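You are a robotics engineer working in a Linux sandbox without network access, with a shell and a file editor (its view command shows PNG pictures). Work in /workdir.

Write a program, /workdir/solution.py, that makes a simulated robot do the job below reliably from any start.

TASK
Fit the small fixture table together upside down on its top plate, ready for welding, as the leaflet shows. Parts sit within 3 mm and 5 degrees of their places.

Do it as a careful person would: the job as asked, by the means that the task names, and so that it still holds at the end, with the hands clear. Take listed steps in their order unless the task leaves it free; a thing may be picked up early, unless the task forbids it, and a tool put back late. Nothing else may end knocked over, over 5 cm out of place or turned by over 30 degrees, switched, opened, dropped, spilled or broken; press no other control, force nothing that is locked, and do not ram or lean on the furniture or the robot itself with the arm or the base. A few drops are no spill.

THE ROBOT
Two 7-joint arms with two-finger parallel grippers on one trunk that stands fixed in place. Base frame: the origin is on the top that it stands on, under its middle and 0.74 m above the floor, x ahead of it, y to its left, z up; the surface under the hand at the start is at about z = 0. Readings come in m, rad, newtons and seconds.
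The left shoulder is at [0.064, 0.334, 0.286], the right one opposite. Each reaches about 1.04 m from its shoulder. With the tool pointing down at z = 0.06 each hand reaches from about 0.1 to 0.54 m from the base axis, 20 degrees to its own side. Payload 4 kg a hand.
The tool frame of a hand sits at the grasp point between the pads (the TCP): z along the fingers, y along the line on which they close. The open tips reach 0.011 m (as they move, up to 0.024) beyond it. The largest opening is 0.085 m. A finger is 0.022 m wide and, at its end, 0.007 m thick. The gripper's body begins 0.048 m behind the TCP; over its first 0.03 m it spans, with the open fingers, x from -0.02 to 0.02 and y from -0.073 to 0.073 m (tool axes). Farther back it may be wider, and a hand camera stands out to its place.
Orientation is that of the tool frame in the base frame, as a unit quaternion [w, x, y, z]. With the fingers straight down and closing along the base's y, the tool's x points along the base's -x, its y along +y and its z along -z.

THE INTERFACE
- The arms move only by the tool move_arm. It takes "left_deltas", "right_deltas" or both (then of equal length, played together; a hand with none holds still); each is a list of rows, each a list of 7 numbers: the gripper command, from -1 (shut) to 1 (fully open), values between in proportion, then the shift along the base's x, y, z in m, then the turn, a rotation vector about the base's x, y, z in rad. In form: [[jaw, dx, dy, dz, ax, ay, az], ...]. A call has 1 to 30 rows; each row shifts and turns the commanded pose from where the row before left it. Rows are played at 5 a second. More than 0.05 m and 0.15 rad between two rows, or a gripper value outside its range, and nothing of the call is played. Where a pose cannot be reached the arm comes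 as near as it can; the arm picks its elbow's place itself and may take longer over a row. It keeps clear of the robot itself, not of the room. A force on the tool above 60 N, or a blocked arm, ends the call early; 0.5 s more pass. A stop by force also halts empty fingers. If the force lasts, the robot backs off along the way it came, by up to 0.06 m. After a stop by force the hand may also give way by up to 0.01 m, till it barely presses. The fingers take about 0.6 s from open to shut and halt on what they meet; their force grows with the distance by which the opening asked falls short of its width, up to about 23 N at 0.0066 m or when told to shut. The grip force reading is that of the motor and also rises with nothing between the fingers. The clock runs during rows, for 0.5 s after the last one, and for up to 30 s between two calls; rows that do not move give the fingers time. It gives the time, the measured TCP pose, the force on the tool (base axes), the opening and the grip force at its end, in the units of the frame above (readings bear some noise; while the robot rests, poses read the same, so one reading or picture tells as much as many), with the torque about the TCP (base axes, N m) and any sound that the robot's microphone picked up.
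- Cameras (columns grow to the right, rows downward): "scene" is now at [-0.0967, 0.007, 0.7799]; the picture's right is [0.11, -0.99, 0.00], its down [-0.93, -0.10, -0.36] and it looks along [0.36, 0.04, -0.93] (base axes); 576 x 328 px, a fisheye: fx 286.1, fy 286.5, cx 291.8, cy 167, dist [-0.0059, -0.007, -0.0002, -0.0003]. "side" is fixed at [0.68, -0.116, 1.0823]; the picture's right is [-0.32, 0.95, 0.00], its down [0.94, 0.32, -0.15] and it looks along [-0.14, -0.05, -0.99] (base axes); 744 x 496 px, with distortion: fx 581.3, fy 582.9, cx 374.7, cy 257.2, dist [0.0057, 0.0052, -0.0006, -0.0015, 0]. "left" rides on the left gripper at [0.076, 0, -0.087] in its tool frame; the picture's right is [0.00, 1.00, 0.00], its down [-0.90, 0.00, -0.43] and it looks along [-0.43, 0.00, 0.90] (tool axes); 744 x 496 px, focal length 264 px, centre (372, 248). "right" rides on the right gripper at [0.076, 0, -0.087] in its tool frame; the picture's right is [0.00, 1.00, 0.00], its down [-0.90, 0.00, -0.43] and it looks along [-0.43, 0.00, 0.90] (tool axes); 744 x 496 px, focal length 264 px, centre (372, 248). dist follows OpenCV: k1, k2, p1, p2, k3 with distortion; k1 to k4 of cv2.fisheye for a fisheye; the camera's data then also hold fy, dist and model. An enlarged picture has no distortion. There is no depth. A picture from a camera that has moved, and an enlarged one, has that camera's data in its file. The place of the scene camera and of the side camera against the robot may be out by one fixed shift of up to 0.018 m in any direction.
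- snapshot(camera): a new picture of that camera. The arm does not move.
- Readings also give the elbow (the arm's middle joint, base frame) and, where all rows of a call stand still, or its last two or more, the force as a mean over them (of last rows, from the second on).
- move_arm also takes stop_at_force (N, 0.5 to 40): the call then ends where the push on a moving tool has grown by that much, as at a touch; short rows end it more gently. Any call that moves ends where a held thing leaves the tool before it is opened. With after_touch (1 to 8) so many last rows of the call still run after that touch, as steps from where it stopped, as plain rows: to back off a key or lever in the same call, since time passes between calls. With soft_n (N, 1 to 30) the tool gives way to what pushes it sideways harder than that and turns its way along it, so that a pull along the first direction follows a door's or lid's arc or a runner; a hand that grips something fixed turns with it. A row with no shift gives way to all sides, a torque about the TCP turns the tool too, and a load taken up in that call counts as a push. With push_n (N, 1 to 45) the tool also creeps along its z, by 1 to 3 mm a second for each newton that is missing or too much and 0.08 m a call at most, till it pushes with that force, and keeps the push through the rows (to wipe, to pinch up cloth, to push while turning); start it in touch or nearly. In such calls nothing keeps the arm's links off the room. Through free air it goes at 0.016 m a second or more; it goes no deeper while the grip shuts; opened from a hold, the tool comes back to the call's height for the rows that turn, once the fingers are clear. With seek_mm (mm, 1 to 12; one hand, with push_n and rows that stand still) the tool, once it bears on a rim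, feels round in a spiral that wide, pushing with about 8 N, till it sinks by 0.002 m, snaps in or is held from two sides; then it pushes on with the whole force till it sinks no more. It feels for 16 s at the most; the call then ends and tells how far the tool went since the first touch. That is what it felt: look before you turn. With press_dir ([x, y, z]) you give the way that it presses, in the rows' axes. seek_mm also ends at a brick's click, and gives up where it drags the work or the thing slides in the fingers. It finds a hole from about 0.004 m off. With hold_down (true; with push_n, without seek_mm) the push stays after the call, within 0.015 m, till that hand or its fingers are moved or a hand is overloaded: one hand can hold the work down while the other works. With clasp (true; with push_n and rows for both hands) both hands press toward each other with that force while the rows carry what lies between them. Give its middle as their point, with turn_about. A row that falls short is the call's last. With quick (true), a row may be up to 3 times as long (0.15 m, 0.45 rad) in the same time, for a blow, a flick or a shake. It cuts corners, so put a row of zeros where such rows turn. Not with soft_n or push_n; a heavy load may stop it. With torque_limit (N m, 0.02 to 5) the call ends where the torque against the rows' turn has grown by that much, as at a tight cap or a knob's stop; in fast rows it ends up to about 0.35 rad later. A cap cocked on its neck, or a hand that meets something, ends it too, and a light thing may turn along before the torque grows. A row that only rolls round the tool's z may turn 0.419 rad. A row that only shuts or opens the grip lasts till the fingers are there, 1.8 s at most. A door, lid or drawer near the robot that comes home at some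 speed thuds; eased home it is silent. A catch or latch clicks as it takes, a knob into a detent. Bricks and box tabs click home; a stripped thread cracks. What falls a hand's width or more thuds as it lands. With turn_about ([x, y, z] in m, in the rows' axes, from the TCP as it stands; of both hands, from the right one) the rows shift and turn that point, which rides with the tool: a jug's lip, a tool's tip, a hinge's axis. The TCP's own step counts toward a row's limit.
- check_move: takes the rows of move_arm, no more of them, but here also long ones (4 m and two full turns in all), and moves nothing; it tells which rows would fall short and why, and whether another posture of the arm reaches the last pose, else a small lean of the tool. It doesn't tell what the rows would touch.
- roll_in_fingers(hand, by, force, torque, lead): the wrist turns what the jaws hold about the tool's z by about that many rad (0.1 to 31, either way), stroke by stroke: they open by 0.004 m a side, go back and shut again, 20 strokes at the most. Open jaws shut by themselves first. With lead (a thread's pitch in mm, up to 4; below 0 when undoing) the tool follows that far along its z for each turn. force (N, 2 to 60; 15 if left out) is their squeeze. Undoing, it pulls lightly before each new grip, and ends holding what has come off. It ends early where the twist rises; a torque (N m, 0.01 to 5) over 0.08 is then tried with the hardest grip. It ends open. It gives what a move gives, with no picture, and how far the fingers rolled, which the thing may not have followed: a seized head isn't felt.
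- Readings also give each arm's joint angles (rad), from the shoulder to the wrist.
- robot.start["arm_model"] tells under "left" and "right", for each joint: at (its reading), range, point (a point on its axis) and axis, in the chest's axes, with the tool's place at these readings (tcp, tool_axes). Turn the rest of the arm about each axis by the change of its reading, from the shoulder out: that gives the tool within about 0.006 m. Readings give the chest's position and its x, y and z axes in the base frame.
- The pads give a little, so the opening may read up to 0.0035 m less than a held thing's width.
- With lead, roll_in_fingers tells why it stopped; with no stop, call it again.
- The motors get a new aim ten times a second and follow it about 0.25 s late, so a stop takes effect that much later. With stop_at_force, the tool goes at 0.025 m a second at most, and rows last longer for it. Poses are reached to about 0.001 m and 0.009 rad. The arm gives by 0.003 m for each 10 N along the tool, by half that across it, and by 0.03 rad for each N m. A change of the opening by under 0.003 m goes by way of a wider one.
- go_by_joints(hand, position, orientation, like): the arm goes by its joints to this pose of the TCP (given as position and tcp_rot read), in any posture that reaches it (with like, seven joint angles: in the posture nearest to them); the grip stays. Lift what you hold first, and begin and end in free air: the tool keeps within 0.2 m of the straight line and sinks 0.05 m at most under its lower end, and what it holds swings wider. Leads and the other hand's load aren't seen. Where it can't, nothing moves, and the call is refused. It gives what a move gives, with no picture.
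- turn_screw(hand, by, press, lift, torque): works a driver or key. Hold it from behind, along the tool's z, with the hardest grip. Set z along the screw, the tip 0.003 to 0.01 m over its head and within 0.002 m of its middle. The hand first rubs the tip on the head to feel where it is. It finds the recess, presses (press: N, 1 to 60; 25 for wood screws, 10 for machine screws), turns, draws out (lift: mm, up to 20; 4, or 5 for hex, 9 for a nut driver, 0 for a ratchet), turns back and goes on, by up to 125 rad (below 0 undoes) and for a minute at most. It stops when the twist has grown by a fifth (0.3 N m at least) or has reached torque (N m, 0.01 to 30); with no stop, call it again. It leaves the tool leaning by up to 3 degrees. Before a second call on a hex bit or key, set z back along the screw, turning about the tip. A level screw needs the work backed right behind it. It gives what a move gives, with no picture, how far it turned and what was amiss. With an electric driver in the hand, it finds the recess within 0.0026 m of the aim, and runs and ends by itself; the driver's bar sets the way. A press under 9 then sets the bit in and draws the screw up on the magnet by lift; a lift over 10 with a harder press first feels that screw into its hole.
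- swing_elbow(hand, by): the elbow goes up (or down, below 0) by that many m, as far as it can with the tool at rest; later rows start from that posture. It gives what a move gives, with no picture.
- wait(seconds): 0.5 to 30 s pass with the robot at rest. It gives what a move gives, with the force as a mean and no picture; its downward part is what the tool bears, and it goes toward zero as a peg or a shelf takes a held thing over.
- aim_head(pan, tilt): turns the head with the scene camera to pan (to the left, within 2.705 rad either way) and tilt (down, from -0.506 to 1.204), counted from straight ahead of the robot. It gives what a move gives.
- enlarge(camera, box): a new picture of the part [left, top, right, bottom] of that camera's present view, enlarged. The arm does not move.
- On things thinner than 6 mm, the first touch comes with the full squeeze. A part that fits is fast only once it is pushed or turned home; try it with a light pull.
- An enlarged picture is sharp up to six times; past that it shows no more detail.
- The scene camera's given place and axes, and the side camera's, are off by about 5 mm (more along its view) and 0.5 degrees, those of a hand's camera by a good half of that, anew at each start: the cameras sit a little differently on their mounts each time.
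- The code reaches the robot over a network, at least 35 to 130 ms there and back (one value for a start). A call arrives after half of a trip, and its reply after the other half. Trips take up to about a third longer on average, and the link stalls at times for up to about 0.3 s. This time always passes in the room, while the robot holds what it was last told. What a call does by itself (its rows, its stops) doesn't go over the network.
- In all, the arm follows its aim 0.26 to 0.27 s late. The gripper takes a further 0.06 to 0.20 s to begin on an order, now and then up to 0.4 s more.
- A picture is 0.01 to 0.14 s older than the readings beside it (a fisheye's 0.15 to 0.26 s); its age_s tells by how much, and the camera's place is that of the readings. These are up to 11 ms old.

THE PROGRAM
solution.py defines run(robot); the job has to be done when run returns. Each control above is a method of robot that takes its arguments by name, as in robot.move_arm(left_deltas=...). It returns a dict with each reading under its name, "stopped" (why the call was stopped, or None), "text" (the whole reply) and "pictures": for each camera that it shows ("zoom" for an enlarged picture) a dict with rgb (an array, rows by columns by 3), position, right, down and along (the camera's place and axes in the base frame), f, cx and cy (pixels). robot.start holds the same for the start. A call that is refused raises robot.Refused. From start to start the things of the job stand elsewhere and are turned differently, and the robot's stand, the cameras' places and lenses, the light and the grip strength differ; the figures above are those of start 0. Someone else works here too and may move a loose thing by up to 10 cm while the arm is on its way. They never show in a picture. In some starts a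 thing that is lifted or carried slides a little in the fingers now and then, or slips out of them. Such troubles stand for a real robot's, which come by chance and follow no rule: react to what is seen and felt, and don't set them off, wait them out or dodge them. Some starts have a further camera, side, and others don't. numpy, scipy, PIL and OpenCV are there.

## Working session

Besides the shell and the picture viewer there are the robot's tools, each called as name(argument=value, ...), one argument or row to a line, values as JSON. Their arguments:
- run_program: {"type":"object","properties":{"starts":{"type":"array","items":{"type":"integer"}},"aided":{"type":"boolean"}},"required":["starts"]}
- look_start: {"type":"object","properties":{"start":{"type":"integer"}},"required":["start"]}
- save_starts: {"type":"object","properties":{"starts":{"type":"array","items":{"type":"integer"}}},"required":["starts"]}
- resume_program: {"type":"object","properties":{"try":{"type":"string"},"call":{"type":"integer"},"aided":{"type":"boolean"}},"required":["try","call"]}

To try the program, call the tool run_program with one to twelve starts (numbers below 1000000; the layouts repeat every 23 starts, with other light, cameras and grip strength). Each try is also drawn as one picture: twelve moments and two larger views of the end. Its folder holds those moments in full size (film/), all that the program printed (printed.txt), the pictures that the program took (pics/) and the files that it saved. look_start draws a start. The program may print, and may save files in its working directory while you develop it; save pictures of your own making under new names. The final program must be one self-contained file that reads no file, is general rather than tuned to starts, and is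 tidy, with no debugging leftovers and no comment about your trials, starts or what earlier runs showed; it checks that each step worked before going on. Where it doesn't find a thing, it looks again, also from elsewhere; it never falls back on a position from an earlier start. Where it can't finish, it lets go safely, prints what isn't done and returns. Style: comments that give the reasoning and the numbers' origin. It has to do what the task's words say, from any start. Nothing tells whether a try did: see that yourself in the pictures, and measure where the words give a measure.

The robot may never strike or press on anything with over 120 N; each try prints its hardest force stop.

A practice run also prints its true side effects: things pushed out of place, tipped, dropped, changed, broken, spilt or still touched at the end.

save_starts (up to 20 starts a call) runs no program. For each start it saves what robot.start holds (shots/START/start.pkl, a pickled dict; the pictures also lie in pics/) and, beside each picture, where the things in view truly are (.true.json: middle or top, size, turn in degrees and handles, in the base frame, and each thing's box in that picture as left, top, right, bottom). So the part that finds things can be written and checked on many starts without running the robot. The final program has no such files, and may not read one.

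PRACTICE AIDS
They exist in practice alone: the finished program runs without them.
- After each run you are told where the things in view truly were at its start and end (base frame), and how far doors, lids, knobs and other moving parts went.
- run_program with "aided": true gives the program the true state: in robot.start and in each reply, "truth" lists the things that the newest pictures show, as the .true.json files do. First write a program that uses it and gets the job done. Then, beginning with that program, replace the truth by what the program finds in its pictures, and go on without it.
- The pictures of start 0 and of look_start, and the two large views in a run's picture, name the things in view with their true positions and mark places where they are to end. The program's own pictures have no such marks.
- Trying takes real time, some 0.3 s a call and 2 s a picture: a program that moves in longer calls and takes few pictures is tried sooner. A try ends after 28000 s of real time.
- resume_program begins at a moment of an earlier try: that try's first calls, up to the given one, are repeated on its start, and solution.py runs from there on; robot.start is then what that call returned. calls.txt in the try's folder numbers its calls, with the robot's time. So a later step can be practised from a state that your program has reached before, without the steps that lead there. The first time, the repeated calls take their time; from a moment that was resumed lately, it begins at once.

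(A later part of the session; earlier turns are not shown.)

```bash
cd /workdir && cat dev/s/10_geom.py dev/s/40_plan.py
```

```text
import functools
import itertools
from collections import namedtuple

import cv2
import numpy as np
from scipy.ndimage import gaussian_filter1d, map_coordinates
from scipy.optimize import minimize
from scipy.spatial.transform import Rotation

# ---------------------------------------------------------------- poses

UP = np.array([0.0, 0.0, 1.0])


def unit(v):
    v = np.asarray(v, float)
    return v / (np.linalg.norm(v, axis=-1, keepdims=True) + 1e-12)


def turn(v):
    return cv2.Rodrigues(np.array(v, float))[0]


def rotvec(R):
    return Rotation.from_matrix(R).as_rotvec()


def wrap(angle):
    return (angle + np.pi) % (2 * np.pi) - np.pi


def heading(angle):
    return np.array([np.cos(angle), np.sin(angle), 0.0])


def bearing(v):
    return np.arctan2(v[1], v[0])


def at_height(p, z):
    return np.array([p[0], p[1], z])


class Pose:
    """A place p and axes R (columns); a @ b chains two poses, a(points) maps points."""

    def __init__(self, p=(0, 0, 0), R=np.eye(3)):
        self.p, self.R = np.array(p, float), np.array(R, float)

    def __matmul__(self, other):
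        return Pose(self(other.p), self.R @ other.R)

    def __call__(self, points):
        return np.asarray(points) @ self.R.T + self.p

    def __add__(self, shift):
        return Pose(self.p + shift, self.R)

    def inverse(self):
        return Pose(-self.p @ self.R, self.R.T)

    def nudged(self, x):
        """Shifted by x[:3] and turned by x[3:], both in its own axes."""
        return self @ Pose(x[:3], turn(x[3:]))


def level(p, yaw):
    return Pose(p, turn(yaw * UP))


def rolled(angle, about_z=0.0):
    """A turn about the line along x at that height."""
    return Pose(about_z * UP, turn((angle, 0, 0))) @ Pose(-about_z * UP)


ENDWISE = (Pose(), level((0, 0, 0), np.pi))     # every part is the same when turned end for end


# ---------------------------------------------------------------- the parts

class Shape:
    """A solid made of boxes (x0, x1, y0, y1, z0, z1), with points along its edges.

    Own axes: x along the part, y through it, z up as it is to stand; origin in its middle.
    """

    def __init__(self, name, colour, boxes):
        self.name, self.colour = name, colour
        self.boxes = np.array(boxes, float).reshape(-1, 3, 2)
        self.low, self.high = self.boxes[..., 0].min(0), self.boxes[..., 1].max(0)
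        self.corners = np.array([corner for box in self.boxes for corner in itertools.product(*box)])
        rows = []
        for box, axis in itertools.product(self.boxes, range(3)):
            i, j = (axis + 1) % 3, (axis + 2) % 3
            count = max(3, round(np.ptp(box[axis]) / 0.005))
            for a, b, t in itertools.product((0, 1), (0, 1), (np.arange(count) + 0.5) / count):
                point = np.empty(3)
                point[[axis, i, j]] = box[axis, 0] + t * np.ptp(box[axis]), box[i, a], box[j, b]
                rows.append((point, (2 * a - 1) * np.eye(3)[i], (2 * b - 1) * np.eye(3)[j]))
        rows = np.array(rows)
        # Where another box carries one of the two faces on, the edge is only a seam.
        step = 1e-4 * (rows[:, 1] - rows[:, 2])
        real = (self.distance(rows[:, 0] + step) > 0) & (self.distance(rows[:, 0] - step) > 0)
        self.edges = rows[real]         # point, and the normals of the two faces that meet there
        self.skin = rows[real, 0]

    def distance(self, points):
        gap = np.maximum(self.boxes[..., 0] - points[:, None], points[:, None] - self.boxes[..., 1])
        return np.linalg.norm(np.maximum(gap, 0), axis=2).min(1)


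def rib_shape(name, length, tab_at, notches_at, notched_top):
    """4 mm sheet, 36 mm high on two tabs of 22 x 4 mm; notches of 5 x 18 mm."""
    cuts = sorted([-length / 2, length / 2]
                  + [s * n + d for n in notches_at for s in (-1, 1) for d in (-0.0025, 0.0025)])
    plain, notched = ((-0.016, 0.002), (0.002, 0.02))[::1 if notched_top else -1]
    outline = ([(cuts[0], cuts[-1], *plain)] + [(a, b, *notched) for a, b in zip(cuts[::2], cuts[1::2])]
               + [(s * tab_at - 0.011, s * tab_at + 0.011, -0.02, -0.016) for s in (-1, 1)])
    shape = Shape(name, 'steel', [(a, b, -0.002, 0.002, c, d) for a, b, c, d in outline])
    # The mouth of each notch is chamfered by 2 mm, so its corners lie that far off.
    x, _, z = shape.edges[:, 0].T
    off = x - np.sign(x) * np.where(np.abs(x) < np.mean(notches_at), *notches_at)
    depth = np.abs(z - (0.02 if notched_top else -0.016))
    mouth = np.abs(off) < 0.0046 - np.minimum(depth, 0.0022)
    corner = mouth & (depth < 1e-6) & (np.abs(shape.edges[:, 1:, 0]).sum(1) > 0)
    shape.edges[corner, 0, 0] += 0.002 * np.sign(off[corner])
    shape.edges = shape.edges[corner | ~mouth]
    return shape


LONG_AT = (0.0565, 0.092)       # inner and outer long ribs, from the plate's middle
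SHORT_AT = (0.1015, 0.137)      # inner and outer short ribs
LONG = rib_shape('long rib', 0.296, 0.060, SHORT_AT, True)
SHORT = rib_shape('short rib', 0.206, 0.026, LONG_AT, False)
FRAME = Shape('leg frame', 'red', [(-0.0971, 0.0971, -0.015, 0.015, 0.0275, 0.0575)]
              + [(s * 0.07425 - 0.015, s * 0.07425 + 0.015, -0.015, 0.015, -0.0575, 0.0275) for s in (-1, 1)])


def row_shape(rib):
    """Four ribs as they stand in a full rack."""
    row = Shape(rib.name, rib.colour, [box + [[0], [y], [0]] for y in SLOTS for box in rib.boxes])
    row.edges = np.concatenate([rib.edges + np.outer((1, 0, 0), (0, y, 0)) for y in SLOTS])
    return row


def plate_shape():
    """Only the top face's rims: slots of 23 x 5 mm for the tabs, and eight holes of 16 mm."""
    shape = Shape('plate', 'steel', [(-0.15, 0.15, -0.105, 0.105, -0.0025, 0.0025)])
    rows = [row for row in shape.edges if row[1:, 2].sum() > 0]
    slots = ([(0.060, y, 0.0115, 0.0025) for y in LONG_AT] + [(x, 0.026, 0.0025, 0.0115) for x in SHORT_AT])
    for signs in itertools.product((-1, 1), (-1, 1), (1,)):
        for (x, y, a, b), side in itertools.product(slots, (-1, 1)):
            for t in np.linspace(-1, 1, 9 if a > b else 3)[1:-1]:
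                rows.append(np.array([(x + t * a, y + side * b, 0.0025), UP, (0, -side, 0)]) * signs)
            for t in np.linspace(-1, 1, 9 if b > a else 3)[1:-1]:
                rows.append(np.array([(x + side * a, y + t * b, 0.0025), UP, (-side, 0, 0)]) * signs)
        for x, angle in itertools.product((0.025, 0.075), np.arange(20) * np.pi / 10):
            rows.append(np.array([0.008 * heading(angle) + (x, 0.025, 0.0025), UP, -heading(angle)]) * signs)
    shape.edges = np.array(rows)
    return shape


def rack_shape(comb_at):
    """Two combs, 18 mm high and with four slots 45 mm apart, joined by two low rails."""
    teeth = [(-0.0865, -0.0705), (-0.0645, -0.0255), (-0.0195, 0.0195), (0.0255, 0.0645), (0.0705, 0.0865)]
    return Shape('rack', 'brown',
                 [(x - 0.006, x + 0.006, *tooth, 0, COMB_TOP) for x in (-comb_at, comb_at) for tooth in teeth]
                 + [(-comb_at, comb_at, y - 0.006, y + 0.006, 0, 0.008) for y in (-0.0805, 0.0805)])


def tip_length(width):
    """How far the fingertips reach beyond the TCP: 24 mm shut, 11 mm open, along an arc."""
    return 0.024 - 0.013 * (width / 0.085) ** 2


@functools.cache
def hand_shape(width):
    """The hand in tool axes at that opening: pads, their two links, body, camera and wrist."""
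    half, body = width / 2, 0.066 + 0.007 * width / 0.085
    finger = [(0.011, half + 0.007, -0.012, tip_length(width)), (0.014, half + 0.016, -0.03, -0.012),
              (0.018, min(body, half + 0.04), -0.048, -0.03)]
    return Shape('hand', 'black',
                 [(-x, x, *sorted((s * half, s * y)), a, b) for x, y, a, b in finger for s in (-1, 1)]
                 + [(-0.02, 0.02, -body, body, -0.078, -0.048), (0.02, 0.11, -0.03, 0.03, -0.12, -0.07),
                    (-0.045, 0.045, -0.045, 0.045, -0.36, -0.078)])


COMB_TOP = 0.018
SLOTS = 0.045 * np.array([-1.5, -0.5, 0.5, 1.5])
PLATE = plate_shape()
RACK = {LONG: rack_shape(0.0885), SHORT: rack_shape(0.074)}
ROW = {LONG: row_shape(LONG), SHORT: row_shape(SHORT)}
# The leaflet is an A3 sheet that leans on an easel: its corners, and a stack of boxes round both.
SHEET = ((-0.21, -0.082, 0), (0.21, -0.082, 0), (0.21, 0.053, 0.265), (-0.21, 0.053, 0.265))
LEAFLET = Shape('leaflet', 'steel', [(-0.21, 0.21, -0.097 + 0.51 * z, 0.097 - 0.15 * z, z, z + 0.0166)
                                     for z in 0.0166 * np.arange(16)])
COLUMN = Shape('column', 'white', [(-0.047, 0.047, -0.047, 0.047, 0, 0.33)])    # under a shoulder
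POST = Shape('post', 'black', [(-0.018, 0.018, -0.018, 0.018, 0, 0.7)])         # under the head


class Thing:
    """A shape at a pose in the base frame."""

    def __init__(self, shape, pose):
        self.shape, self.pose = shape, pose

    def points(self):
        return self.pose(self.shape.skin)

    def bounds(self):
        corners = self.pose(self.shape.corners)
        return corners.min(0), corners.max(0)

    def gap(self, other, enough=0.03):
        """The least distance between the two things, if it is less than enough."""
        for a, b in ((self, other), (other, self)):
            into, low, high = a.pose.inverse() @ b.pose, a.shape.low - enough, a.shape.high + enough
            corners = into(b.shape.corners)
            if (corners.min(0) > high).any() or (corners.max(0) < low).any():
                break
            points = into(b.shape.skin)
            enough = a.shape.distance(points[((points > low) & (points < high)).all(1)]).min(initial=enough)
        return enough

    def hides(self, eye, points):
        """Which of the points it hides from the eye (rays against its boxes)."""
        into = self.pose.inverse()
        start = into(points)
        ray = into(eye) - start
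        ray[np.abs(ray) < 1e-9] = 1e-9
        cross = (self.shape.boxes - start[:, None, :, None]) / ray[:, None, :, None]
        enter, leave = cross.min(3).max(2), cross.max(3).min(2)
        return ((enter < leave) & (leave > 0) & (enter < 1)).any(1)


def in_line(a, b, within):
    """Whether two long things at these poses would take up the same ground."""
    along, across = b.R[:, 0] @ (a.p - b.p), np.cross(b.R[:, 0], a.p - b.p)[2]
    return abs(along) < 0.1 and abs(across) < within and abs(a.R[:, 0] @ b.R[:, 0]) > 0.95
# ---------------------------------------------------------------- planning

# The leaflet's steps 2 to 6: each part's place in the plate's axes. Seated ribs have their tabs
# 4 mm deep in the 5 mm plate; the frames stand on it, between the inner and the outer short rib.
PLACES = ([(LONG, level((0, s * y, 0.0185), 0)) for y in LONG_AT for s in (-1, 1)]
          + [(SHORT, level((s * x, 0, 0.0185), np.pi / 2)) for x in SHORT_AT for s in (-1, 1)]
          + [(FRAME, level((s * np.mean(SHORT_AT), 0, 0.06), np.pi / 2)) for s in (-1, 1)])
STANDS = {LONG: 0.024, SHORT: 0.024, FRAME: 0.0575}     # height of the middle, in a rack or on the bench
MIDDLE = {LONG: 0.002, SHORT: 0.002, FRAME: 0.0425}     # the middle of the bar that is gripped, in own axes
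# The TCP in the part's axes: 31 mm of a rib and all of a frame's bar lie between the pads. On ribs
# it is 8 mm toward the camera, whose weight then rests on the part's middle.
GRIP = {LONG: (0.008, 0, 0.013), SHORT: (0.008, 0, 0.013), FRAME: (0, 0, 0.0455)}
WIDE = {LONG: 0.021, SHORT: 0.021, FRAME: 0.051}        # opening to come down over a part
SLACK = 0.035       # a part that slides farther than this in the fingers has left them
RUN_UP = 0.045      # the last of the way to a grip goes straight along the fingers
# What the hand fills above a rib while it takes or fits it, in the rib's axes.
HEADROOM = Shape('headroom', None, [(-0.05, 0.05, -0.068, 0.068, 0.06, 0.2)])

# kind: 'top', 'side' or 'face'; pose: the part as it will lie between the pads; tool: the TCP in
# its axes; start: the TCP before the fingers shut, with the opening width.
Grip = namedtuple('Grip', 'kind cost pose tool start width')
Plan = namedtuple('Plan', 'part grip goal')


def lies_flat(part):
    return abs(part.pose.R[2, 1]) > 0.5


def spine_of(part):
    """Points along the middle of the part's bar."""
    return part.pose(np.linspace(-1, 1, 60)[:, None] * (part.shape.high[0], 0, 0) + MIDDLE[part.shape] * UP)


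class Scene:
    """What is known of the bench, and the choice of grips, ways and places on it."""

    def __init__(self, arm, plate):
        self.arm, self.plate = arm, plate
        self.loose, self.fitted = [], {}        # parts yet to fit; parts fitted, by their index in PLACES
        self.racks = {}
        self.fixed = [Thing(COLUMN, Pose(arm.shoulder * (1, s, 0))) for s in (-1, 1)] + [Thing(POST, Pose())]
        self.ground = []                        # the views that show where the bench is bare

    def parts(self, shape=None):
        return [part for part in (*self.loose, *self.fitted.values()) if shape in (None, part.shape)]

    def things(self, *but):
        return [thing for thing in (self.plate, *self.parts(), *self.racks.values(), *self.fixed) if thing not in but]

    def missing(self, shape):
        return sum(kind is shape for kind, _ in PLACES) - len(self.parts(shape))

    def forget(self, part):
        self.loose = [other for other in self.loose if other is not part]
        self.fitted = {index: other for index, other in self.fitted.items() if other is not part}

    def place(self, index):
        return self.plate.pose @ PLACES[index][1]

    def slots(self, shape):
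        return [self.racks[shape].pose @ Pose((0, y, STANDS[shape])) for y in SLOTS]

    def stands(self, part):
        """Whether a frame stands on the bench, or a rib in its rack (where it has 9 degrees of play)."""
        height, (pitch, _, upright) = part.pose.p[2], part.pose.R[2]
        if abs(height - STANDS[part.shape]) > 0.002 or abs(pitch) > 0.02 or upright < 0.975:
            return False
        return part.shape is FRAME or any(in_line(part.pose, slot, 0.006) for slot in self.slots(part.shape))

    def buried(self, part):
        """Whether a third of the part's spine would be inside the bench or another thing."""
        spine = spine_of(part)
        inside = [other.shape.distance(other.pose.inverse()(spine)) == 0 for other in self.things(part)
                  if other not in self.fixed]
        return np.mean(np.any([spine[:, 2] < 0, *inside], axis=0)) > 0.33

    def room(self, thing, *but, enough=0.03):
        """The least gap between the thing and all else. Tall things get 4 mm more: they meet the
        hand's body and wrist, whose places are less sure than the fingers'."""
        gaps = [thing.gap(other, enough + 0.004) - 0.004 * (other.shape in (FRAME, LEAFLET))
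                for other in self.things(*but)]
        return min(thing.bounds()[0][2], *gaps)

    def hand_fits(self, width, pose, *but):
        """Whether the hand can come to the pose along its fingers, with the arm's own 1.2 mm to spare."""
        return all(self.room(Thing(hand_shape(width), pose @ Pose(-back * UP)), *but, enough=0.002) > 0.0012
                   for back in np.linspace(0, RUN_UP, 4))

    # -- ways

    def route(self, goal, load, floor):
        """The lowest way for the hand that passes everything by 10 mm; failing that, the roomiest.

        load is the held part in tool axes, or None. It is taken to hang as low as a slide could leave it,
        and may be turned over the plate, where its ends have the most room.
        """
        arm, hand = self.arm, hand_shape(round(max(self.arm.opening, 0.0425 * (self.arm.jaw + 1)), 3))
        vias = [[]]
        if load and abs(wrap(yaw_of(goal.R) - yaw_of(arm.aim.R))) > 0.3:
            along = heading(yaw_of(arm.aim.R))
            points = [self.plate.pose((0, y, 0)) for y in (0, -0.03, 0.03)]
            vias += [[p] for p in points] + [[arm.aim.p + along * (along @ (p - arm.aim.p)), p] for p in points]
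        best, found = 0.001, None
        for height, via in itertools.product(np.arange(max(floor, min(arm.aim.p[2], goal.p[2])), 0.45, 0.015), vias):
            legs, gap = arm.legs(goal, height, via), 0.01
            for pose in itertools.chain(*legs[1:-1]):
                gap = min(gap, self.room(Thing(hand, pose), enough=0.01))
                if load:
                    gap = min(gap, self.room(Thing(load.shape, pose @ load.pose + (0.01 - SLACK) * UP), enough=0.01))
                if gap <= best:
                    break
            else:
                best, found = gap + 1e-4, legs
                if best > 0.01:
                    break
        return found

    # -- grips

    def top_grips(self, part):
        """Grips on the two faces, from the top edge.

        A lean in the part's plane keeps the pads flat on it and brings near and far places within reach.
        A rib may also be tipped by the shutting fingers: within its play if it stands in the rack, and by
        up to 40 degrees if it lies with its top edge free, so that one finger gets under it.
        """
        shape, pose, pivot = part.shape, part.pose, -0.016
        leans, tips, racked = np.arange(-0.4, 0.41, 0.05), [0], shape is not FRAME and self.stands(part)
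        if racked:
            pivot, tips = COMB_TOP - 0.003 - STANDS[shape], np.arange(-0.15, 0.151, 0.01)
            pose = level(pose((0, 0, pivot)), bearing(pose.R[:, 0])) + -pivot * UP
        elif shape is not FRAME:
            leans, tips = leans[::2], np.arange(-0.7, 0.71, 0.1)
        for end, lean, tip in itertools.product(ENDWISE, leans, tips):
            tipped = pose @ end @ rolled(tip, pivot)
            # A steep scoop is 6 mm shallower, or the lower finger would meet the bench under the rack.
            tool = Pose(GRIP[shape], down(0, lean)) + 0.006 * (abs(tip) > 0.45) * UP
            width = round(WIDE[shape] + 0.013 * abs(tip), 3)
            edge = (tipped.inverse() @ part.pose)((0, 0, shape.high[2]))[1]
            aside = np.sign(edge) * max(0, abs(edge) - (width / 2 - shape.high[1] - 0.002))
            cost = 2 * abs(lean) + 10 * abs(tip) + 20 * max(0, abs(tip) - 0.12) * racked
            yield Grip('top', cost, tipped, tool, tipped @ (tool + (0, aside, 0)), width)

    def side_grips(self, part):
        """Grips across the bar of a part that lies on its side; on a rib only the fingertips get hold."""
        shape = part.shape
        if shape is FRAME:
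            widths, bite, tips, shifts = [WIDE[FRAME]], 0.025, [0], (0, -0.025, 0.025)
        else:       # the shifts stay clear of the tabs
            widths, bite, tips = (0.044, 0.041), 0.002, (0, -0.1, 0.1, -0.2, 0.2)
            shifts = (0, -0.03, 0.03) if shape is LONG else (0,)
        for end, width, lean, tip, shift in itertools.product(ENDWISE, widths, np.arange(-3, 4) / 10, tips, shifts):
            tipped = part.pose @ end @ rolled(tip, MIDDLE[shape])
            side = np.sign(tipped.R[2, 1])
            tool = Pose((shift, side * (shape.high[1] - bite + tip_length(width)), MIDDLE[shape]),
                        turn((-side * np.pi / 2, 0, 0)) @ down(0, lean))
            cost = 6 * abs(lean) + 10 * abs(tip) + 40 * abs(shift) + 400 * (widths[0] - width)
            yield Grip('side', cost, tipped, tool, tipped @ tool, width)

    def face_grips(self, rib):
        """The two fingertips 4 mm over a flat rib's face, and 50 mm apart along it so that it keeps its bearing."""
        for end, lean, shift in itertools.product(ENDWISE, np.arange(-5, 6) / 10, (0, -0.008, 0.008)):
            pose = rib.pose @ end
            side = np.sign(pose.R[2, 1])
            tip = Pose((0, 0.006 * side, MIDDLE[rib.shape] + shift),
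                       turn((-side * np.pi / 2, 0, 0)) @ down(np.pi / 2, lean))
            tool = tip @ Pose((0.011 * np.sign(lean), 0, -tip_length(0.05)))     # leaning, its lower edge touches
            yield Grip('face', 6 * abs(lean) + 100 * abs(shift), pose, tool, pose @ tool, 0.05)

    def grips(self, part, kind):
        return {'top': self.top_grips, 'side': self.side_grips, 'face': self.face_grips}[kind](part)

    def can_take(self, part, grip, *but):
        """Whether the hand gets to the grip, at most 56 degrees from upright, without touching anything."""
        return (grip.start.R[2, 2] < -0.56 and self.arm.reaches(grip.start)
                and self.arm.reaches(grip.pose @ grip.tool + 0.02 * UP)
                and self.hand_fits(grip.width, grip.start, part, *but)
                and Thing(hand_shape(grip.width), grip.start).gap(part, 0.002) > 0.001)

    def plan(self, part, grips, goals, *but):
        """The first of the goals that one of the grips can take the part to, with the easiest such grip."""
        arm, grips = self.arm, sorted(grips, key=lambda grip: grip.cost)
        grips = list(itertools.dropwhile(lambda grip: not self.can_take(part, grip, *but), grips))
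        can_take = functools.cache(lambda k: self.can_take(part, grips[k], *but))
        for goal in goals if grips else ():
            options = []
            for (k, grip), end in itertools.product(enumerate(grips), ENDWISE):
                put = goal @ end @ grip.tool
                if put.R[2, 2] < 0.05 and arm.reaches(put) and arm.reaches(put + 0.04 * UP):
                    twists = np.abs([arm.twist(grip.start), arm.twist(put), arm.twist(Pose(put.p, grip.start.R))])
                    options.append((grip.cost + 0.1 * twists.sum() + 5 * max(0, twists.max() - TWIST), k, goal @ end))
            for _, k, end in sorted(options, key=lambda option: option[0]):
                if can_take(k) and self.hand_fits(grips[k].width, end @ grips[k].tool, part, *but):
                    return Plan(part, grips[k], end)
        return None

    # -- places

    def lying_on(self, part, pose):
        """The other loose parts that are at that pose of the part, or over it."""
        return [other for other in self.loose if other is not part
                and any(Thing(part.shape, pose + rise * UP).gap(other, 0.002) < 0.001 for rise in np.arange(4) * 0.02)]

    def in_the_way(self, thing, margin):
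        """Whether the thing is where the hand will be for one of the ribs that are left."""
        poses = [self.place(index) for index, (shape, _) in enumerate(PLACES)
                 if index not in self.fitted and shape is not FRAME]
        poses += [part.pose for part in self.loose if part.shape is not FRAME]
        return any(Thing(HEADROOM, pose).gap(thing) < margin for pose in poses)

    def spots(self, part, *but):
        """Poses in which a frame can stand, or a rib lie, on bare bench and in nobody's way; the nearest first."""
        stance = Pose(STANDS[FRAME] * UP) if part.shape is FRAME else Pose(0.002 * UP) @ rolled(np.pi / 2)
        steps, base = np.arange(-0.45, 0.451, 0.015), bearing(self.plate.pose.R[:, 0])
        x, y, yaw = (grid.ravel() for grid in np.meshgrid(steps, steps, base + np.arange(6) * np.pi / 6))
        middle = np.column_stack([part.pose.p[0] + x, part.pose.p[1] + y, np.zeros(len(x))])
        along, across = (np.column_stack([np.cos(a), np.sin(a), np.zeros(len(a))]) for a in (yaw, yaw + np.pi / 2))
        keep = np.argsort(np.hypot(x, y) + 0.015 * np.abs(wrap(2 * (yaw - bearing(part.pose.R[:, 0])))))
        for a, b in itertools.product((-1.03, -0.5, 0.5, 1.03), (-0.032, 0.032)):       # all round its foot
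            points = middle[keep] + a * part.shape.high[0] * along[keep] + b * across[keep]
            keep = keep[np.any([view.shows(points) & (view.read(view.wood, view.project(points)) > 0.5)
                                for view in self.ground], axis=0)]
        for k in keep:
            spot = Thing(part.shape, level(middle[k], yaw[k]) @ stance)
            if (self.arm.reaches(Pose(spot.pose(GRIP[part.shape]), down(0))) and not self.in_the_way(spot, 0.014)
                    and all(spot.gap(other) > 0.02 for other in self.things(part, *but))):
                yield spot.pose

    def homes(self, part):
        """Where a part can wait upright: a frame on the bench, a rib in its rack next to the others."""
        if part.shape is FRAME:
            return self.spots(part)
        slots = [slot for slot in self.slots(part.shape) if not self.lying_on(part, slot)]
        return sorted(slots, key=lambda slot: -np.linalg.norm(slot.p - self.plate.pose.p))

    def beds(self, rib, goal, *but):
        """Poses in which a rib can lie flat on a rack's combs and be scooped up from there."""
        for rack, y, way, side in itertools.product(self.racks.values(), (0, 0.022, 0.04, 0.05), (-1, 1), (-1, 1)):
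            bed = Thing(rib.shape, rack.pose @ Pose((0, way * y, COMB_TOP + 0.002)) @ rolled(side * np.pi / 2))
            if (all(bed.gap(other) > 0.009 for other in self.things(rib, rack, *but))
                    and self.plan(bed, self.top_grips(bed), [goal], rib, *but)):
                yield bed.pose

    def clearings(self, rib, *but):
        """Poses to which a flat rib can be dragged so that the fingers get at both its edges.

        3 mm higher, it is clear of what it lies on but not of the plate's rim or a rail. Along each
        straight way the middle of the first good stretch is taken; long stretches come first.
        """
        along, found = heading(bearing(rib.pose.R[:, 0])), []
        for side, slant in itertools.product((-1, 1), (0, -2, 2)):
            stretch = []
            for distance in np.arange(0.004, 0.06, 0.002):
                moved = Thing(rib.shape, rib.pose + distance * (side * np.cross(UP, along) + slant * along))
                raised = Thing(rib.shape, moved.pose + 0.003 * UP)
                if len(stretch) == 7 or any(raised.gap(other, 0.001) == 0 for other in self.things(rib, *but)):
                    break
                if any(self.can_take(moved, grip, rib, *but) for grip in self.side_grips(moved) if grip.cost < 3):
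                    stretch.append(moved.pose)
            if stretch:
                found.append(stretch)
        found.sort(key=lambda stretch: (-min(len(stretch), 5), np.linalg.norm(stretch[0].p - rib.pose.p)))
        return [stretch[len(stretch) // 2] for stretch in found]

    # -- what to do next

    def plan_aside(self, part):
        """A plan to get a part out of the way: upright if that can be done, else flat on the bench."""
        plan = self.plan(part, self.top_grips(part), self.homes(part))
        if plan or not lies_flat(part):
            return plan
        return self.plan(part, self.side_grips(part), self.spots(part))

    def plan_toward(self, part, goal, *but):
        """A plan to take the part to the goal, or else a step toward a lie in which its top can be gripped."""
        blocking = [other for other in self.lying_on(part, goal) if other not in but]
        plan = self.plan(part, self.top_grips(part), [goal], *but, *blocking)
        if plan or not lies_flat(part):
            return None if blocking else plan
        if part.shape is FRAME:
            return self.plan(part, self.side_grips(part), self.spots(part, *but), *but)
        if not any(self.can_take(part, grip, *but) for grip in self.side_grips(part)):
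            return self.plan(part, self.face_grips(part), self.clearings(part, *but), *but)
        plan = self.plan(part, self.side_grips(part), self.beds(part, goal, *but), *but)
        # While the racks have no room for a bed it waits, but not on the work or on other parts.
        on_work = any(part.gap(other) < 0.002 for other in (self.plate, *self.parts()) if other not in (part, *but))
        return plan or (self.plan(part, self.side_grips(part), self.spots(part, *but), *but) if on_work else None)

    def next_plan(self, index):
        """The next move toward filling that place."""
        shape, goal = PLACES[index][0], self.place(index)
        for frame in self.loose if shape is not FRAME else ():
            if frame.shape is FRAME and (not self.stands(frame) or self.in_the_way(frame, 0.006)):
                plan = self.plan_aside(frame)
                if plan:
                    return plan

        def order(part):        # uncovered parts first, of those the fallen ones, then the nearest
            above, spine = part.pose.p + 10 * UP, spine_of(part)
            covered = any(other.hides(above, spine).any() for other in self.loose if other is not part)
            return covered, self.stands(part), np.linalg.norm(part.pose.p - self.plate.pose.p)

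        parts = sorted((part for part in self.loose if part.shape is shape), key=order)
        for part in parts:
            plan = self.plan_toward(part, goal)
            if plan:
                return plan
        # Another part may lie on the place, or too close for the fingers: then that one has to go first.
        movable = self.loose + [part for part in self.fitted.values() if part.shape is shape]
        for part, other in itertools.product(parts, movable):
            near = other is not part and (part.gap(other, 0.1) < 0.1 or Thing(shape, goal).gap(other, 0.1) < 0.1)
            plan = near and self.plan_toward(part, goal, other) and self.plan_aside(other)
            if plan:
                return plan
        return None
```

```bash
cd /workdir && sed -n 1,300p dev/s/50_job.py
```

```text
# ---------------------------------------------------------------- the job

ENTRY = {LONG: 0.004, SHORT: 0.036, FRAME: 0.036}       # how far above its seat a part first meets others
LOOSE = {LONG: 0.008, SHORT: 0.008, FRAME: 0.035}       # opening that only keeps it from toppling
# Where a part can rest level, in the axes of its place: a long rib with half of each tab past its slot,
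# the others on top of the ribs.
REST = {LONG: (0.012, 0), SHORT: (0.01, 0.01), FRAME: (0.01, 0.01)}

# How far a pose may be off in a fit (shifts, then turns, in the thing's own axes).
ON_BENCH = (0.02, 0.02, 1e-4, 1e-4, 1e-4, 0.1)
UPRIGHT = (0.01, 0.01, 3e-4, 0.003, 0.002, 0.05)
RACKED = (0.01, 0.01, 3e-4, 0.05, 0.002, 0.05)
SEATED = (0.002, 0.002, 0.004, 0.03, 0.03, 0.01)
ANYHOW = (0.01, 0.01, 0.01, 0.3, 0.1, 0.1)
GOOD = 0.6          # share of a thing's edges that must match; shadows and faint edges take up to a third

# Views of the plate that tell its pose and the hand camera's mount apart: opposite yaws show the mount's
# shift, two heights its tilt, and the two from over the plate's ends its roll. For each: the target
# along the plate, the share of a half turn, and the lean, distance and above of Arm.facing.
CALIBRATION = ((0, 0, 0.35, 0.42, 0), (-0.18, 0, 0.15, 0.4, 0.3), (0.18, 0, 0.15, 0.4, 0.3), (0, 1, 0.35, 0.42, 0),
               (0, 0.8, 0.2, 0.24, 0), (0, 0.4, 0.1, 0.2, 0), (0, 0, 0.2, 0.24, 0))
HIGH = 0.29         # a TCP at this height is clear of all on the bench, known or not


class GiveUp(Exception):
    """The job cannot go on."""


class Dropped(Exception):
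    """The part is not between the fingers."""


def leaflet_in(view, plate, robot):
    """The leaflet, with its sheet laid over the largest pale patch that is neither the plate nor
    the robot; None if it does not match that."""
    shown = ~np.any([view.cover(thing) for thing in robot], axis=0)
    pale = np.uint8(shown & ~view.cover(plate) & (view.mask['steel'] > 0.5) & (view.rgb.min(2) > 120))
    for step in (cv2.MORPH_CLOSE, cv2.MORPH_OPEN):
        pale = cv2.morphologyEx(pale, step, np.ones((3, 3)))
    rims = cv2.findContours(pale, cv2.RETR_EXTERNAL, cv2.CHAIN_APPROX_NONE)[0]
    if not rims:
        return None

    def filled(points):
        return (cv2.fillPoly(np.zeros_like(pale), [np.int32(points)], 1) > 0) & shown

    def mismatch(x):
        model = filled(view.project(level((x[0], x[1], 0), x[2])(SHEET)))
        return -np.count_nonzero(model & patch) / np.count_nonzero(model | patch)

    rim = max(rims, key=cv2.contourArea)
    patch = filled(rim)
    ray = view.camera.R @ np.r_[(rim.mean((0, 1)) - view.centre) / view.f, 1]
    middle = view.camera.p + ray * (0.13 - view.camera.p[2]) / ray[2]
    seeds = [np.r_[middle[:2], yaw] for yaw in np.arange(12) * np.pi / 6]
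    best = min((minimize(mismatch, x, method='Nelder-Mead', tol=0.001,
                         options={'initial_simplex': np.vstack([x, x + np.diag([0.04, 0.04, 0.3])])})
                for x in seeds), key=lambda result: result.fun)
    return Thing(LEAFLET, level((*best.x[:2], 0), best.x[2])) if -best.fun > GOOD else None


def plate_in(view, around, radius, others, give=ON_BENCH):
    best, found = GOOD - 0.15, None
    for pose in view.bars(PLATE, 0.005, around, radius, 4):
        plate = Thing(PLATE, pose + -0.0025 * UP)
        match = fit(plate, [view], others, give, 0.01).overall
        if match > best:
            best, found = match, plate
    return found


def like(pose, other):
    """The pose, turned end for end if that brings it nearer to the other."""
    return pose @ ENDWISE[int(pose.R[:, 0] @ other.R[:, 0] < 0)]


class Job:
    def __init__(self, robot):
        self.robot, self.arm, self.scene = robot, None, None
        self.held = self.in_hand = None         # the part in the fingers; its pose in tool axes

    # -- going and looking

    def travel(self, goal, floor=0.0):
        arm = self.arm
        for _ in range(2):
            legs = self.scene.route(goal, self.held and Thing(self.held.shape, self.in_hand), floor)
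            if legs is None:
                raise GiveUp('there is no clear way for the hand')
            arm.follow(legs)
            self.check_hold()
            if not arm.astray():
                return
            # A joint is at its stop, or something was met: rise clear and take the usual posture.
            arm.own_up()
            arm.rise_to(HIGH + 0.04)
            arm.by_joints(arm.elbow_up(arm.within_reach(Pose(at_height(goal.p, HIGH + 0.04), goal.R))))
            self.check_hold()
        raise GiveUp('the arm does not reach where it has to')

    def look(self, target, yaws, lean, distance, above=0.3, floor=0.0):
        """A list with one view of the target, from farther off where there is no room; empty if none can be had."""
        arm = self.arm
        arm.jaw = OPEN      # open fingers leave the picture's middle free
        for farther, yaw in itertools.product(np.arange(0, 0.2, 0.03), yaws):
            pose = arm.facing(target, yaw, lean, distance + farther, above)
            if (arm.reaches(pose) and abs(arm.twist(pose)) < 2.6 and pose.p[2] > floor
                    and self.scene.room(Thing(hand_shape(0.085), pose)) > 0.02):
                self.travel(pose, floor)
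                arm.raise_elbow()
                return [arm.view()]
        return []

    def crosswise(self, pose):
        """The hand's two yaws that lay a thing's length across the picture, the less twisted one first."""
        azimuth = self.arm.azimuth(pose.p)
        twist = wrap(2 * (bearing(pose.R[:, 0]) + np.pi / 2 - azimuth)) / 2
        return azimuth + twist, azimuth + twist - np.copysign(np.pi, twist)

    def both_sides(self, pose, floor=0.0):
        """Two views of a long thing, from 20 degrees to either side of it."""
        yaws = self.crosswise(pose)
        return self.look(pose.p, yaws, -0.2, 0.27, floor=floor) + self.look(pose.p, yaws, 0.5, 0.27, floor=floor)

    def over_plate(self):
        """Two views straight down from points diagonally apart, which together show the height of every edge."""
        pose = self.scene.plate.pose
        targets = sorted(pose([(-0.06, -0.03, 0), (0.06, 0.03, 0)]), key=lambda p: np.linalg.norm(p - self.arm.aim.p))
        return [view for target in targets for view in self.look(target, self.crosswise(pose), 0.03, 0.3, 0.42)]

    def head_view(self, pan, tilt):
        """The middle of the fisheye's picture, enlarged to be rid of its distortion."""
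        self.robot.aim_head(pan=pan, tilt=tilt)
        return View(self.robot.enlarge(camera='scene', box=[132, 7, 452, 327])['pictures']['zoom'])

    # -- finding things

    def survey(self):
        """Finds the plate with the head, measures it and the hand's camera on it, then finds all else."""
        arms = [Arm(self.robot, side) for side in ('left', 'right')]
        for arm in arms:
            arm.rise_to(arm.pose.p[2] + 0.08)       # a move by joints may sink 0.05 m
            arm.park()
        for pan, tilt in ((0, 1.1), (0.5, 1.0), (-0.5, 1.0), (0, 0.8)):
            head = self.head_view(pan, tilt)
            plate = plate_in(head, 0.45 * heading(pan), 0.45, [], (0.02, 0.02, 0.02, 0.02, 0.02, 0.1))
            if plate:
                break
        else:
            raise GiveUp('the plate was not found')
        rough = plate.pose
        arm = self.arm = min(arms, key=lambda arm: np.linalg.norm(arm.shoulder - rough.p))
        scene = self.scene = Scene(arm, plate)
        arm.by_joints(arm.elbow_up(Pose(at_height(rough.p, HIGH + 0.04), down(arm.azimuth(rough.p), 0.3))))
        wide = self.calibrate() or self.calibrate()
        if not wide:
            raise GiveUp('the plate could not be measured')
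        # The head's own error is taken out by making it agree about the plate.
        head.camera = plate.pose @ like(rough, plate.pose).inverse() @ head.camera
        scene.ground = wide + [head]
        # When the head looked, the upper arms stood upright on their columns.
        robot = [Thing(part.shape, part.pose + z * UP) for part in scene.fixed for z in (0, COLUMN.high[2])]
        leaflet = leaflet_in(head, plate, robot)
        if leaflet:
            scene.fixed.append(leaflet)
            if leaflet.pose.inverse()(plate.pose.p)[1] < 0:     # the easel may well stand before a wall
                arm.fence = leaflet.pose @ Pose((0, LEAFLET.high[1], 0))
        for shape in (FRAME, LONG, SHORT):
            self.find_standing(shape, wide)

    def calibrate(self):
        """Measures the plate and the hand camera's mount. Gives the high views, which show the bench all round."""
        arm, plate, views = self.arm, self.scene.plate, []
        near, far = self.crosswise(plate.pose)
        for shift, share, lean, distance, above in CALIBRATION:
            first, yaw = not views, near + share * (far - near)
            views += self.look(plate.pose((shift, 0, 0)), [yaw], lean, distance, above, HIGH * (distance > 0.3))
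            if first and views:
                found = plate_in(views[0], plate.pose.p, 0.15, []) or plate
                plate.pose = level(at_height(found.pose.p, PLATE.high[2]), bearing(found.pose.R[:, 0]))
        if len(views) < 5:
            return None
        fit(plate, views, [], ON_BENCH, 0.01, calibrate=True)
        if min(fit(plate, views, [], ON_BENCH, 0.003, calibrate=True)) < GOOD + 0.1:
            return None
        error = views[0].given.inverse() @ views[0].camera
        arm.correction = np.r_[error.p, rotvec(error.R)]
        return [view for view in views if view.camera.p[2] > 0.3]

    def measure(self, part, views, give, reach=0.006):
        """Fits a part that is roughly known; gives the share of its edges that match, where its ends
        and notches, which are few and less sure, count for a third."""
        if not views:
            return 0
        others = self.scene.things(part)
        fit(part, views, others, give, reach)
        slide(part, views, others, 0.025)
        _, lengthwise, cross = fit(part, views, others, give, 0.003)
        if part.shape in MIDDLE and self.scene.buried(part):
            return 0
        return min((2 * lengthwise + cross) / 3, cross + 0.25)

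    def add_standing(self, shape, view, around, radius, views):
        """Adds parts of that shape, as they are laid out: frames singly, ribs as a row in their rack.
        They are sought in the view, and measured in the views."""
        scene = self.scene
        model, offsets, height = (FRAME, [0], 0.1) if shape is FRAME else (ROW[shape], SLOTS, 0.026)

        def free(thing):
            return all(thing.gap(other) > 0.003 for other in scene.things())

        for pose in view.bars(shape, height, around, radius, 12) if scene.missing(shape) else ():
            trials = [Thing(model, Pose(at_height(pose.p, STANDS[shape]), pose.R) @ Pose((0, -y, 0))) for y in offsets]
            matches = [free(trial) and self.measure(trial, views, UPRIGHT) for trial in trials]
            best = trials[np.argmax(matches)]
            if max(matches) > GOOD and free(best):
                scene.loose += [Thing(shape, best.pose @ Pose((0, y, 0))) for y in offsets]
                if shape is not FRAME:
                    scene.racks[shape] = Thing(RACK[shape], best.pose + -STANDS[shape] * UP)
                if not scene.missing(shape):
                    return

    def stops(self, around):
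        """Points to look down at, one after the other: the given one, then a ring round it."""
        return [at_height(around, 0)] + [at_height(around, 0) + 0.25 * heading(k * np.pi / 3) for k in range(6)]

    def find_standing(self, shape, wide):
        """Finds all parts of that shape in the views at hand; failing that, in new ones from elsewhere."""
        scene = self.scene
        for view in scene.ground:
            self.add_standing(shape, view, scene.plate.pose.p, 0.48, wide)
        for target in self.stops(scene.plate.pose.p):
            if scene.missing(shape):
                for view in self.look(target, [self.arm.azimuth(target)], 0.3, 0.42, floor=HIGH):
                    self.add_standing(shape, view, target, 0.3, [view])
        if scene.missing(shape):
            raise GiveUp(f'a {shape.name} was not found')

    def track_plate(self, views):
        """Measures the plate anew; it is loose, and what is fitted moves with it."""
        scene, plate = self.scene, self.scene.plate
        before, others = plate.pose, scene.things(plate)
        if self.held:
            others.append(Thing(self.held.shape, self.arm.pose @ self.in_hand))
        for again in (False, True) if views else ():
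            found = plate_in(views[0], before.p, 0.15, others) if again else plate
            if found:
                plate.pose = like(found.pose, before)
                if fit(plate, views, others, ON_BENCH).overall > GOOD:
                    for index, part in scene.fitted.items():
                        part.pose = scene.place(index)
                    return True
        plate.pose = before
        return False

    def at_place(self, part, index):
        """Whether the part is at that place: the job allows 3 mm and 5 degrees, and less is asked here.
        It cannot lie deeper than its seat, so such a reading counts less."""
        place = self.scene.place(index)
        off = place.inverse() @ like(part.pose, place)
        shift = np.linalg.norm([*off.p[:2], max(off.p[2], -off.p[2] / 3)])
        return part.shape is PLACES[index][0] and shift < 0.0025 and np.linalg.norm(rotvec(off.R)) < np.radians(4.5)

    def note(self, part):
        """Enters a part that has been measured: as fitted if it is at an open place, else as loose."""
        scene = self.scene
        scene.forget(part)
        for index in range(len(PLACES)):
            if index not in scene.fitted and self.at_place(part, index):
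                scene.fitted[index], part.pose = part, scene.place(index)
                return
        scene.loose.append(part)

    def doubted(self, part, views):
        """Whether the views show enough of where the part is believed to be, and disagree with that."""
        others, trial = self.scene.things(part), Thing(part.shape, part.pose)
        views = [view for view in views if len(view.outline(part, others)[0]) >= 40]
        if not views:
            return False
        for index, other in self.scene.fitted.items():
            if other is part:
                return fit(trial, views, others, SEATED, 0.003).overall < GOOD or not self.at_place(trial, index)
        match = fit(trial, views, others, ANYHOW, 0.003).overall
        return match < GOOD - 0.1 or np.linalg.norm(trial.pose.p - part.pose.p) > 0.015

    def check_parts(self, views):
        """Looks more closely at each part that the views cast doubt on, and forgets one that has gone."""
        scene = self.scene
        for part in scene.parts():
            if self.doubted(part, views):
                close = self.both_sides(part.pose, 0.15)
                if part not in scene.loose and close and not self.doubted(part, close):
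                    continue
                if self.measure(part, close, ANYHOW) > GOOD:
                    self.note(part)
                else:
                    scene.forget(part)

    def rough_poses(self, shape, view, around):
        layer = view.unexplained(shape, self.scene.things())
```

```bash
cd /workdir && sed -n 301,600p dev/s/50_job.py
```

```text
        return [pose for height in ((0.025, 0.09) if shape is FRAME else (0.025,))
                for pose in view.bars(shape, height, around, 0.3, 3, layer)]

    def lie_of(self, shape, pose, views):
        """The best match, and the part, for one that lies roughly along that pose in whatever roll."""
        line = centre_line(views, [view.unexplained(shape, self.scene.things()) for view in views], pose, shape)
        # The line runs along the middle of a face, or along the bright top edge of a part that is upright.
        trials = [Thing(shape, line @ rolled(k * np.pi / 9) @ Pose(-on_line * UP))
                  for on_line, most in ((MIDDLE[shape], 6), (shape.high[2], 2)) for k in range(-most, most + 1)]
        matches = [self.measure(trial, views, ANYHOW, 0.008) for trial in trials]
        return max(matches), trials[np.argmax(matches)]

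    def add_fallen(self, shape, view, around):
        """Adds a part of that shape in whatever way it lies: roughly from the view, then from both its sides."""
        for pose in self.rough_poses(shape, view, around):
            match, part = self.lie_of(shape, pose, [view] + self.both_sides(pose, 0.15))
            if match > GOOD:
                self.note(part)
                return True
        return False

    def find_lost(self, around):
        """Searches for the parts that are missing, outward from a point. What fell may have moved others."""
        scene = self.scene
        for target in self.stops(around):
            yaws = self.crosswise(Pose(target, scene.plate.pose.R))
            views = self.look(target, yaws, 0.2, 0.38, floor=0.2)
            self.track_plate(views)
            for check in (True, False):
                for view, shape in itertools.product(views, (FRAME, SHORT, LONG)):
                    while scene.missing(shape) and self.add_fallen(shape, view, target):
                        pass
                if check:
                    self.check_parts(views)
            if len(scene.parts()) == len(PLACES):
                return
        raise GiveUp('a part is lost')

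    def inspect(self, plan):
        """Measures the part from close by; tells whether it is still about where the plan has it."""
        part, before = plan.part, plan.part.pose
        if self.scene.stands(part):     # seen edge on, between the fingers
            yaw = bearing(plan.grip.pose.R[:, 0])
            views = self.look(part.pose((0, 0, part.shape.high[2])), (yaw, yaw + np.pi), 0.2, 0.27, 0)
            if self.measure(part, views, UPRIGHT if part.shape is FRAME else RACKED) > GOOD:
                return np.linalg.norm(part.pose.p - before.p) < 0.01
            part.pose = before
        if self.measure(part, self.both_sides(before), ANYHOW) > GOOD:
            return np.linalg.norm(part.pose.p - before.p) < 0.01
        self.scene.forget(part)
        self.find_lost(before.p)
        return False

    # -- handling

    def check_hold(self):
        if self.held and self.arm.opening < self.held.shape.high[1]:        # half the part's thickness
            raise Dropped

    def pick(self, part, grip):
        """Grips the part and eases it off its support; tells whether the fingers got there."""
        arm, start, take = self.arm, grip.start, grip.pose @ grip.tool
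        back = arm.within_reach(start @ Pose(-RUN_UP * UP))
        arm.jaw = jaw_for(grip.width)
        self.travel(back)
        if grip.kind == 'top' or part.shape is FRAME:
            blocked = arm.feel(start, 8)
        else:
            # The tips go down to what the rib lies on, then back by as much as they reach out in shutting.
            touched = arm.feel(start @ Pose(0.006 * UP), 4)
            depth = (start.inverse() @ arm.pose).p[2]
            blocked = depth < -0.002
            start = take = start @ Pose((depth - 0.0013 * touched) * UP)
            arm.move([take])
        if blocked:
            arm.move([back], step=0.015)
            return False
        if np.linalg.norm(take.p - start.p) > 0.001:    # the hand rises with the edge that it lifts
            for share in np.linspace(0.25, 1, 4):
                arm.jaw = jaw_for(grip.width + share * (LOOSE[part.shape] - grip.width))
                arm.move([start + share * (take.p - start.p + 0.004 * UP)])
        arm.grip(SHUT)
        # The pads centre and square the part; only the errors in their plane stay in the grip.
        slip = (grip.pose @ grip.tool).inverse() @ arm.pose
        self.in_hand = (grip.tool @ Pose(slip.p * (1, 0, 1), turn(rotvec(slip.R) * (0, 1, 0)))).inverse()
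        self.scene.forget(part)
        self.held = part
        self.check_hold()
        way = grip.pose.R[:, 2] if grip.pose.R[2, 2] > 0.97 else UP     # out of a slot in the part's own plane
        arm.move([arm.within_reach(arm.aim + 0.022 * way)], step=0.008)
        self.check_hold()
        return True

    def drag(self, rib, grip, goal):
        """Draws a flat rib to the goal under the fingertips. Pressed with 10 N, three times its
        weight, they hold it better than the bench does."""
        arm = self.arm
        arm.jaw = jaw_for(grip.width)
        self.travel(arm.within_reach(grip.start + RUN_UP * UP))
        if arm.feel(grip.start + -0.01 * UP, 4):
            for point in (arm.pose.p, (goal @ grip.tool).p, (goal @ grip.tool).p):
                arm.rub(point, 10)
                arm.own_up()
            rib.pose = goal
        arm.rise_to(arm.aim.p[2] + RUN_UP)

    def let_go(self, width):
        """Opens, and draws the fingers off along their length."""
        arm, self.held = self.arm, None
        arm.grip(jaw_for(width))
        arm.move([arm.within_reach(arm.aim @ Pose(-RUN_UP * UP))], step=0.02)

    def set_down(self, spot, width):
        """Lowers the held part onto the bench or a rack till it bears there."""
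        part, tool = self.held, spot @ self.in_hand.inverse()
        self.travel(tool + SLACK * UP)
        self.arm.feel(tool + -0.004 * UP)
        self.check_hold()
        self.let_go(width)
        part.pose = spot
        self.scene.loose.append(part)

    def put_back(self):
        """Lifts the held part clear and stands it where it can wait; failing that, lowers it where it is."""
        arm, part = self.arm, self.held
        arm.rise_to(arm.aim.p[2] + max(ENTRY.values()) + SLACK)
        self.check_hold()
        part.pose = arm.aim @ self.in_hand
        grip = Grip('top', 0, part.pose, self.in_hand.inverse(), arm.aim, WIDE[part.shape])
        plan = self.scene.plan(part, [grip], self.scene.homes(part))
        if plan:
            self.set_down(plan.goal, grip.width)
        else:
            self.lower()

    def lower(self):
        self.arm.feel(Pose(at_height(self.arm.aim.p, 0.02), self.arm.aim.R))
        self.let_go(self.arm.opening + 0.012)

    def seat(self, place, sure):
        """Lowers the held part into its place on the plate; tells whether it went in.

        sure: whether the part is level and at a known height in the fingers.
        """
        arm, scene, shape = self.arm, self.scene, self.held.shape
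        clear = max(ENTRY.values()) + SLACK + 0.01
        for offsets in ((0,), (0, -0.0025, 0.0025), (0, -0.005, 0.005, -0.0075, 0.0075)):
            for rise in (clear, clear + 0.06):
                self.travel(scene.plate.pose @ place @ self.in_hand.inverse() + rise * UP)
                if self.track_plate([arm.view()]):
                    break
            tool = scene.plate.pose @ place @ self.in_hand.inverse()
            if not scene.hand_fits(LOOSE[shape], tool + ENTRY[shape] * UP):     # the plate has been moved
                return False
            if not sure:
                self.grip_anew(place)
                self.track_plate([arm.view()])
                tool = scene.plate.pose @ place @ self.in_hand.inverse()
            self.travel(tool + (ENTRY[shape] + SLACK + 0.003) * UP)
            arm.feel(tool + (ENTRY[shape] + 0.003) * UP)
            if any(self.work_in(tool + offset * heading(yaw_of(tool.R))) for offset in offsets):
                return True
            sure = False
        return False

    def work_in(self, tool):
        """Down to the first touch, then round and round under a light push till the part sinks.

        Slots and notches leave half a millimetre to either side, less than the hand can be sure of.
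        After each round the middle moves to where the hand really was, which yields to whatever guides
        the part. Sideways the hand is the softer, so it goes farther that way; at 6 N of push the
        friction is well under the 10 N that would drag the plate.
        """
        arm, axes, middle = self.arm, turn(yaw_of(tool.R) * UP), tool.p

        def home():
            self.check_hold()
            return arm.pose.p[2] < tool.p[2] + 0.0012       # a tab on the plate is 4 mm higher

        def sink():
            arm.feel(Pose(at_height(arm.aim.p, tool.p[2] - 0.003), tool.R))
            return home()

        self.check_hold()
        arm.own_up()
        arm.move([Pose(at_height(p, arm.aim.p[2] + 0.0015), tool.R) for p in (arm.aim.p, middle)], step=0.002)
        if sink():
            return True
        sizes = [1, 1.6]
        while sizes:
            size, top, reached = sizes.pop(0), arm.pose.p[2], []
            for step in ((0, 0.0017, 0), (-0.0012, 0, 0), (0, -0.0017, 0), (0.0012, 0, 0)):
                before = arm.pose.p[2]
                arm.rub(middle + size * axes @ step, 6)
                if home() or (arm.pose.p[2] < before - 0.0015 and sink()):
                    return True
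                reached.append(arm.pose.p)
            middle = np.mean(reached, axis=0)
            if arm.pose.p[2] < top - 0.002:     # it has got past one edge and stands on the next
                sizes = [1, 1.6]
        return self.caught(middle, axes[:, 0])

    def caught(self, middle, along):
        """Whether the held part is in its slots though the hand is too high, as after a slide in the fingers.

        Lifted by 1 mm, a part that stands on top moves lengthwise freely; one in its slots gives
        some 6 N for each mm past their play, either way.
        """
        arm, forces = self.arm, []
        arm.own_up()
        centre = Pose(at_height(middle, arm.aim.p[2] + 0.001), arm.aim.R)
        for shift in (-0.0016, 0.0016):
            arm.move([centre + shift * along] * 3)
            forces.append(arm.force @ along)
        arm.move([centre])
        arm.rub(middle, 10)
        self.check_hold()
        return forces[0] - forces[1] > 4

    def grip_anew(self, place):
        """Stands the part beside its place, where it rests level at a known height, and grips it afresh."""
        arm, shape = self.arm, self.held.shape
        inward = -np.sign((place.R.T @ place.p)[1])
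        rest = self.scene.plate.pose @ place @ Pose((REST[shape][0], REST[shape][1] * inward, ENTRY[shape]))
        tool = self.in_hand.inverse()
        tool = rest @ Pose((*tool.p[:2], GRIP[shape][2]), tool.R)
        self.travel(tool + (SLACK + 0.012) * UP)
        arm.feel(tool + -0.004 * UP)
        self.check_hold()
        arm.grip(jaw_for(LOOSE[shape]))
        arm.move([tool], step=0.005)
        arm.grip(SHUT)
        self.in_hand = Pose(at_height(tool.p, arm.pose.p[2]), tool.R).inverse() @ rest
        arm.rise_to(tool.p[2] + SLACK)
        self.check_hold()

    def advance(self, index):
        """Makes one move toward filling that place, and checks what came of it."""
        scene = self.scene
        plan = scene.next_plan(index)
        if plan is None:
            raise GiveUp(f'no {PLACES[index][0].name} can be gripped')
        part = plan.part
        to_plate = self.at_place(Thing(part.shape, plan.goal), index)
        if not self.inspect(plan):
            return
        plan = scene.plan(part, scene.grips(part, plan.grip.kind), [plan.goal])
        sure = part.shape is FRAME or scene.stands(part)
        if plan and plan.grip.kind == 'face':
            self.drag(part, plan.grip, plan.goal)
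        elif plan and self.pick(part, plan.grip):
            if not to_plate:
                self.set_down(plan.goal, plan.grip.width)
            elif self.seat(scene.plate.pose.inverse() @ plan.goal, sure):
                self.let_go(WIDE[part.shape] - 0.005)
                scene.fitted[index], part.pose = part, scene.place(index)
                views = self.over_plate()
                self.track_plate(views)
                self.check_parts(views)
            else:
                self.put_back()

    def assemble(self):
        scene, arm = self.scene, self.arm
        for _ in range(50):     # ten parts, and room for mishaps
            if len(scene.parts()) < len(PLACES):
                self.find_lost(arm.pose.p)
            if len(scene.fitted) == len(PLACES):
                return
            try:
                self.advance(min(set(range(len(PLACES))) - set(scene.fitted)))
            except Dropped:
                self.held = None
                arm.own_up()
                arm.rise_to(arm.aim.p[2] + 0.06)
        raise GiveUp('too many tries have failed')

    def withdraw(self):
        """Sets down what is still held, and takes the hand clear."""
        if self.held:
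            self.lower()
        self.arm.rise_to(HIGH)


def run(robot):
    job = Job(robot)
    try:
        job.survey()
        job.assemble()
        print('All ten parts are seen at their places.')
    except (GiveUp, robot.Refused) as reason:
        fitted = job.scene.fitted if job.scene else {}
        left = [shape.name for index, (shape, _) in enumerate(PLACES) if index not in fitted]
        print(f'Not done: {reason}. Not fitted: {", ".join(left)}.')
    if job.arm:
        job.withdraw()
```

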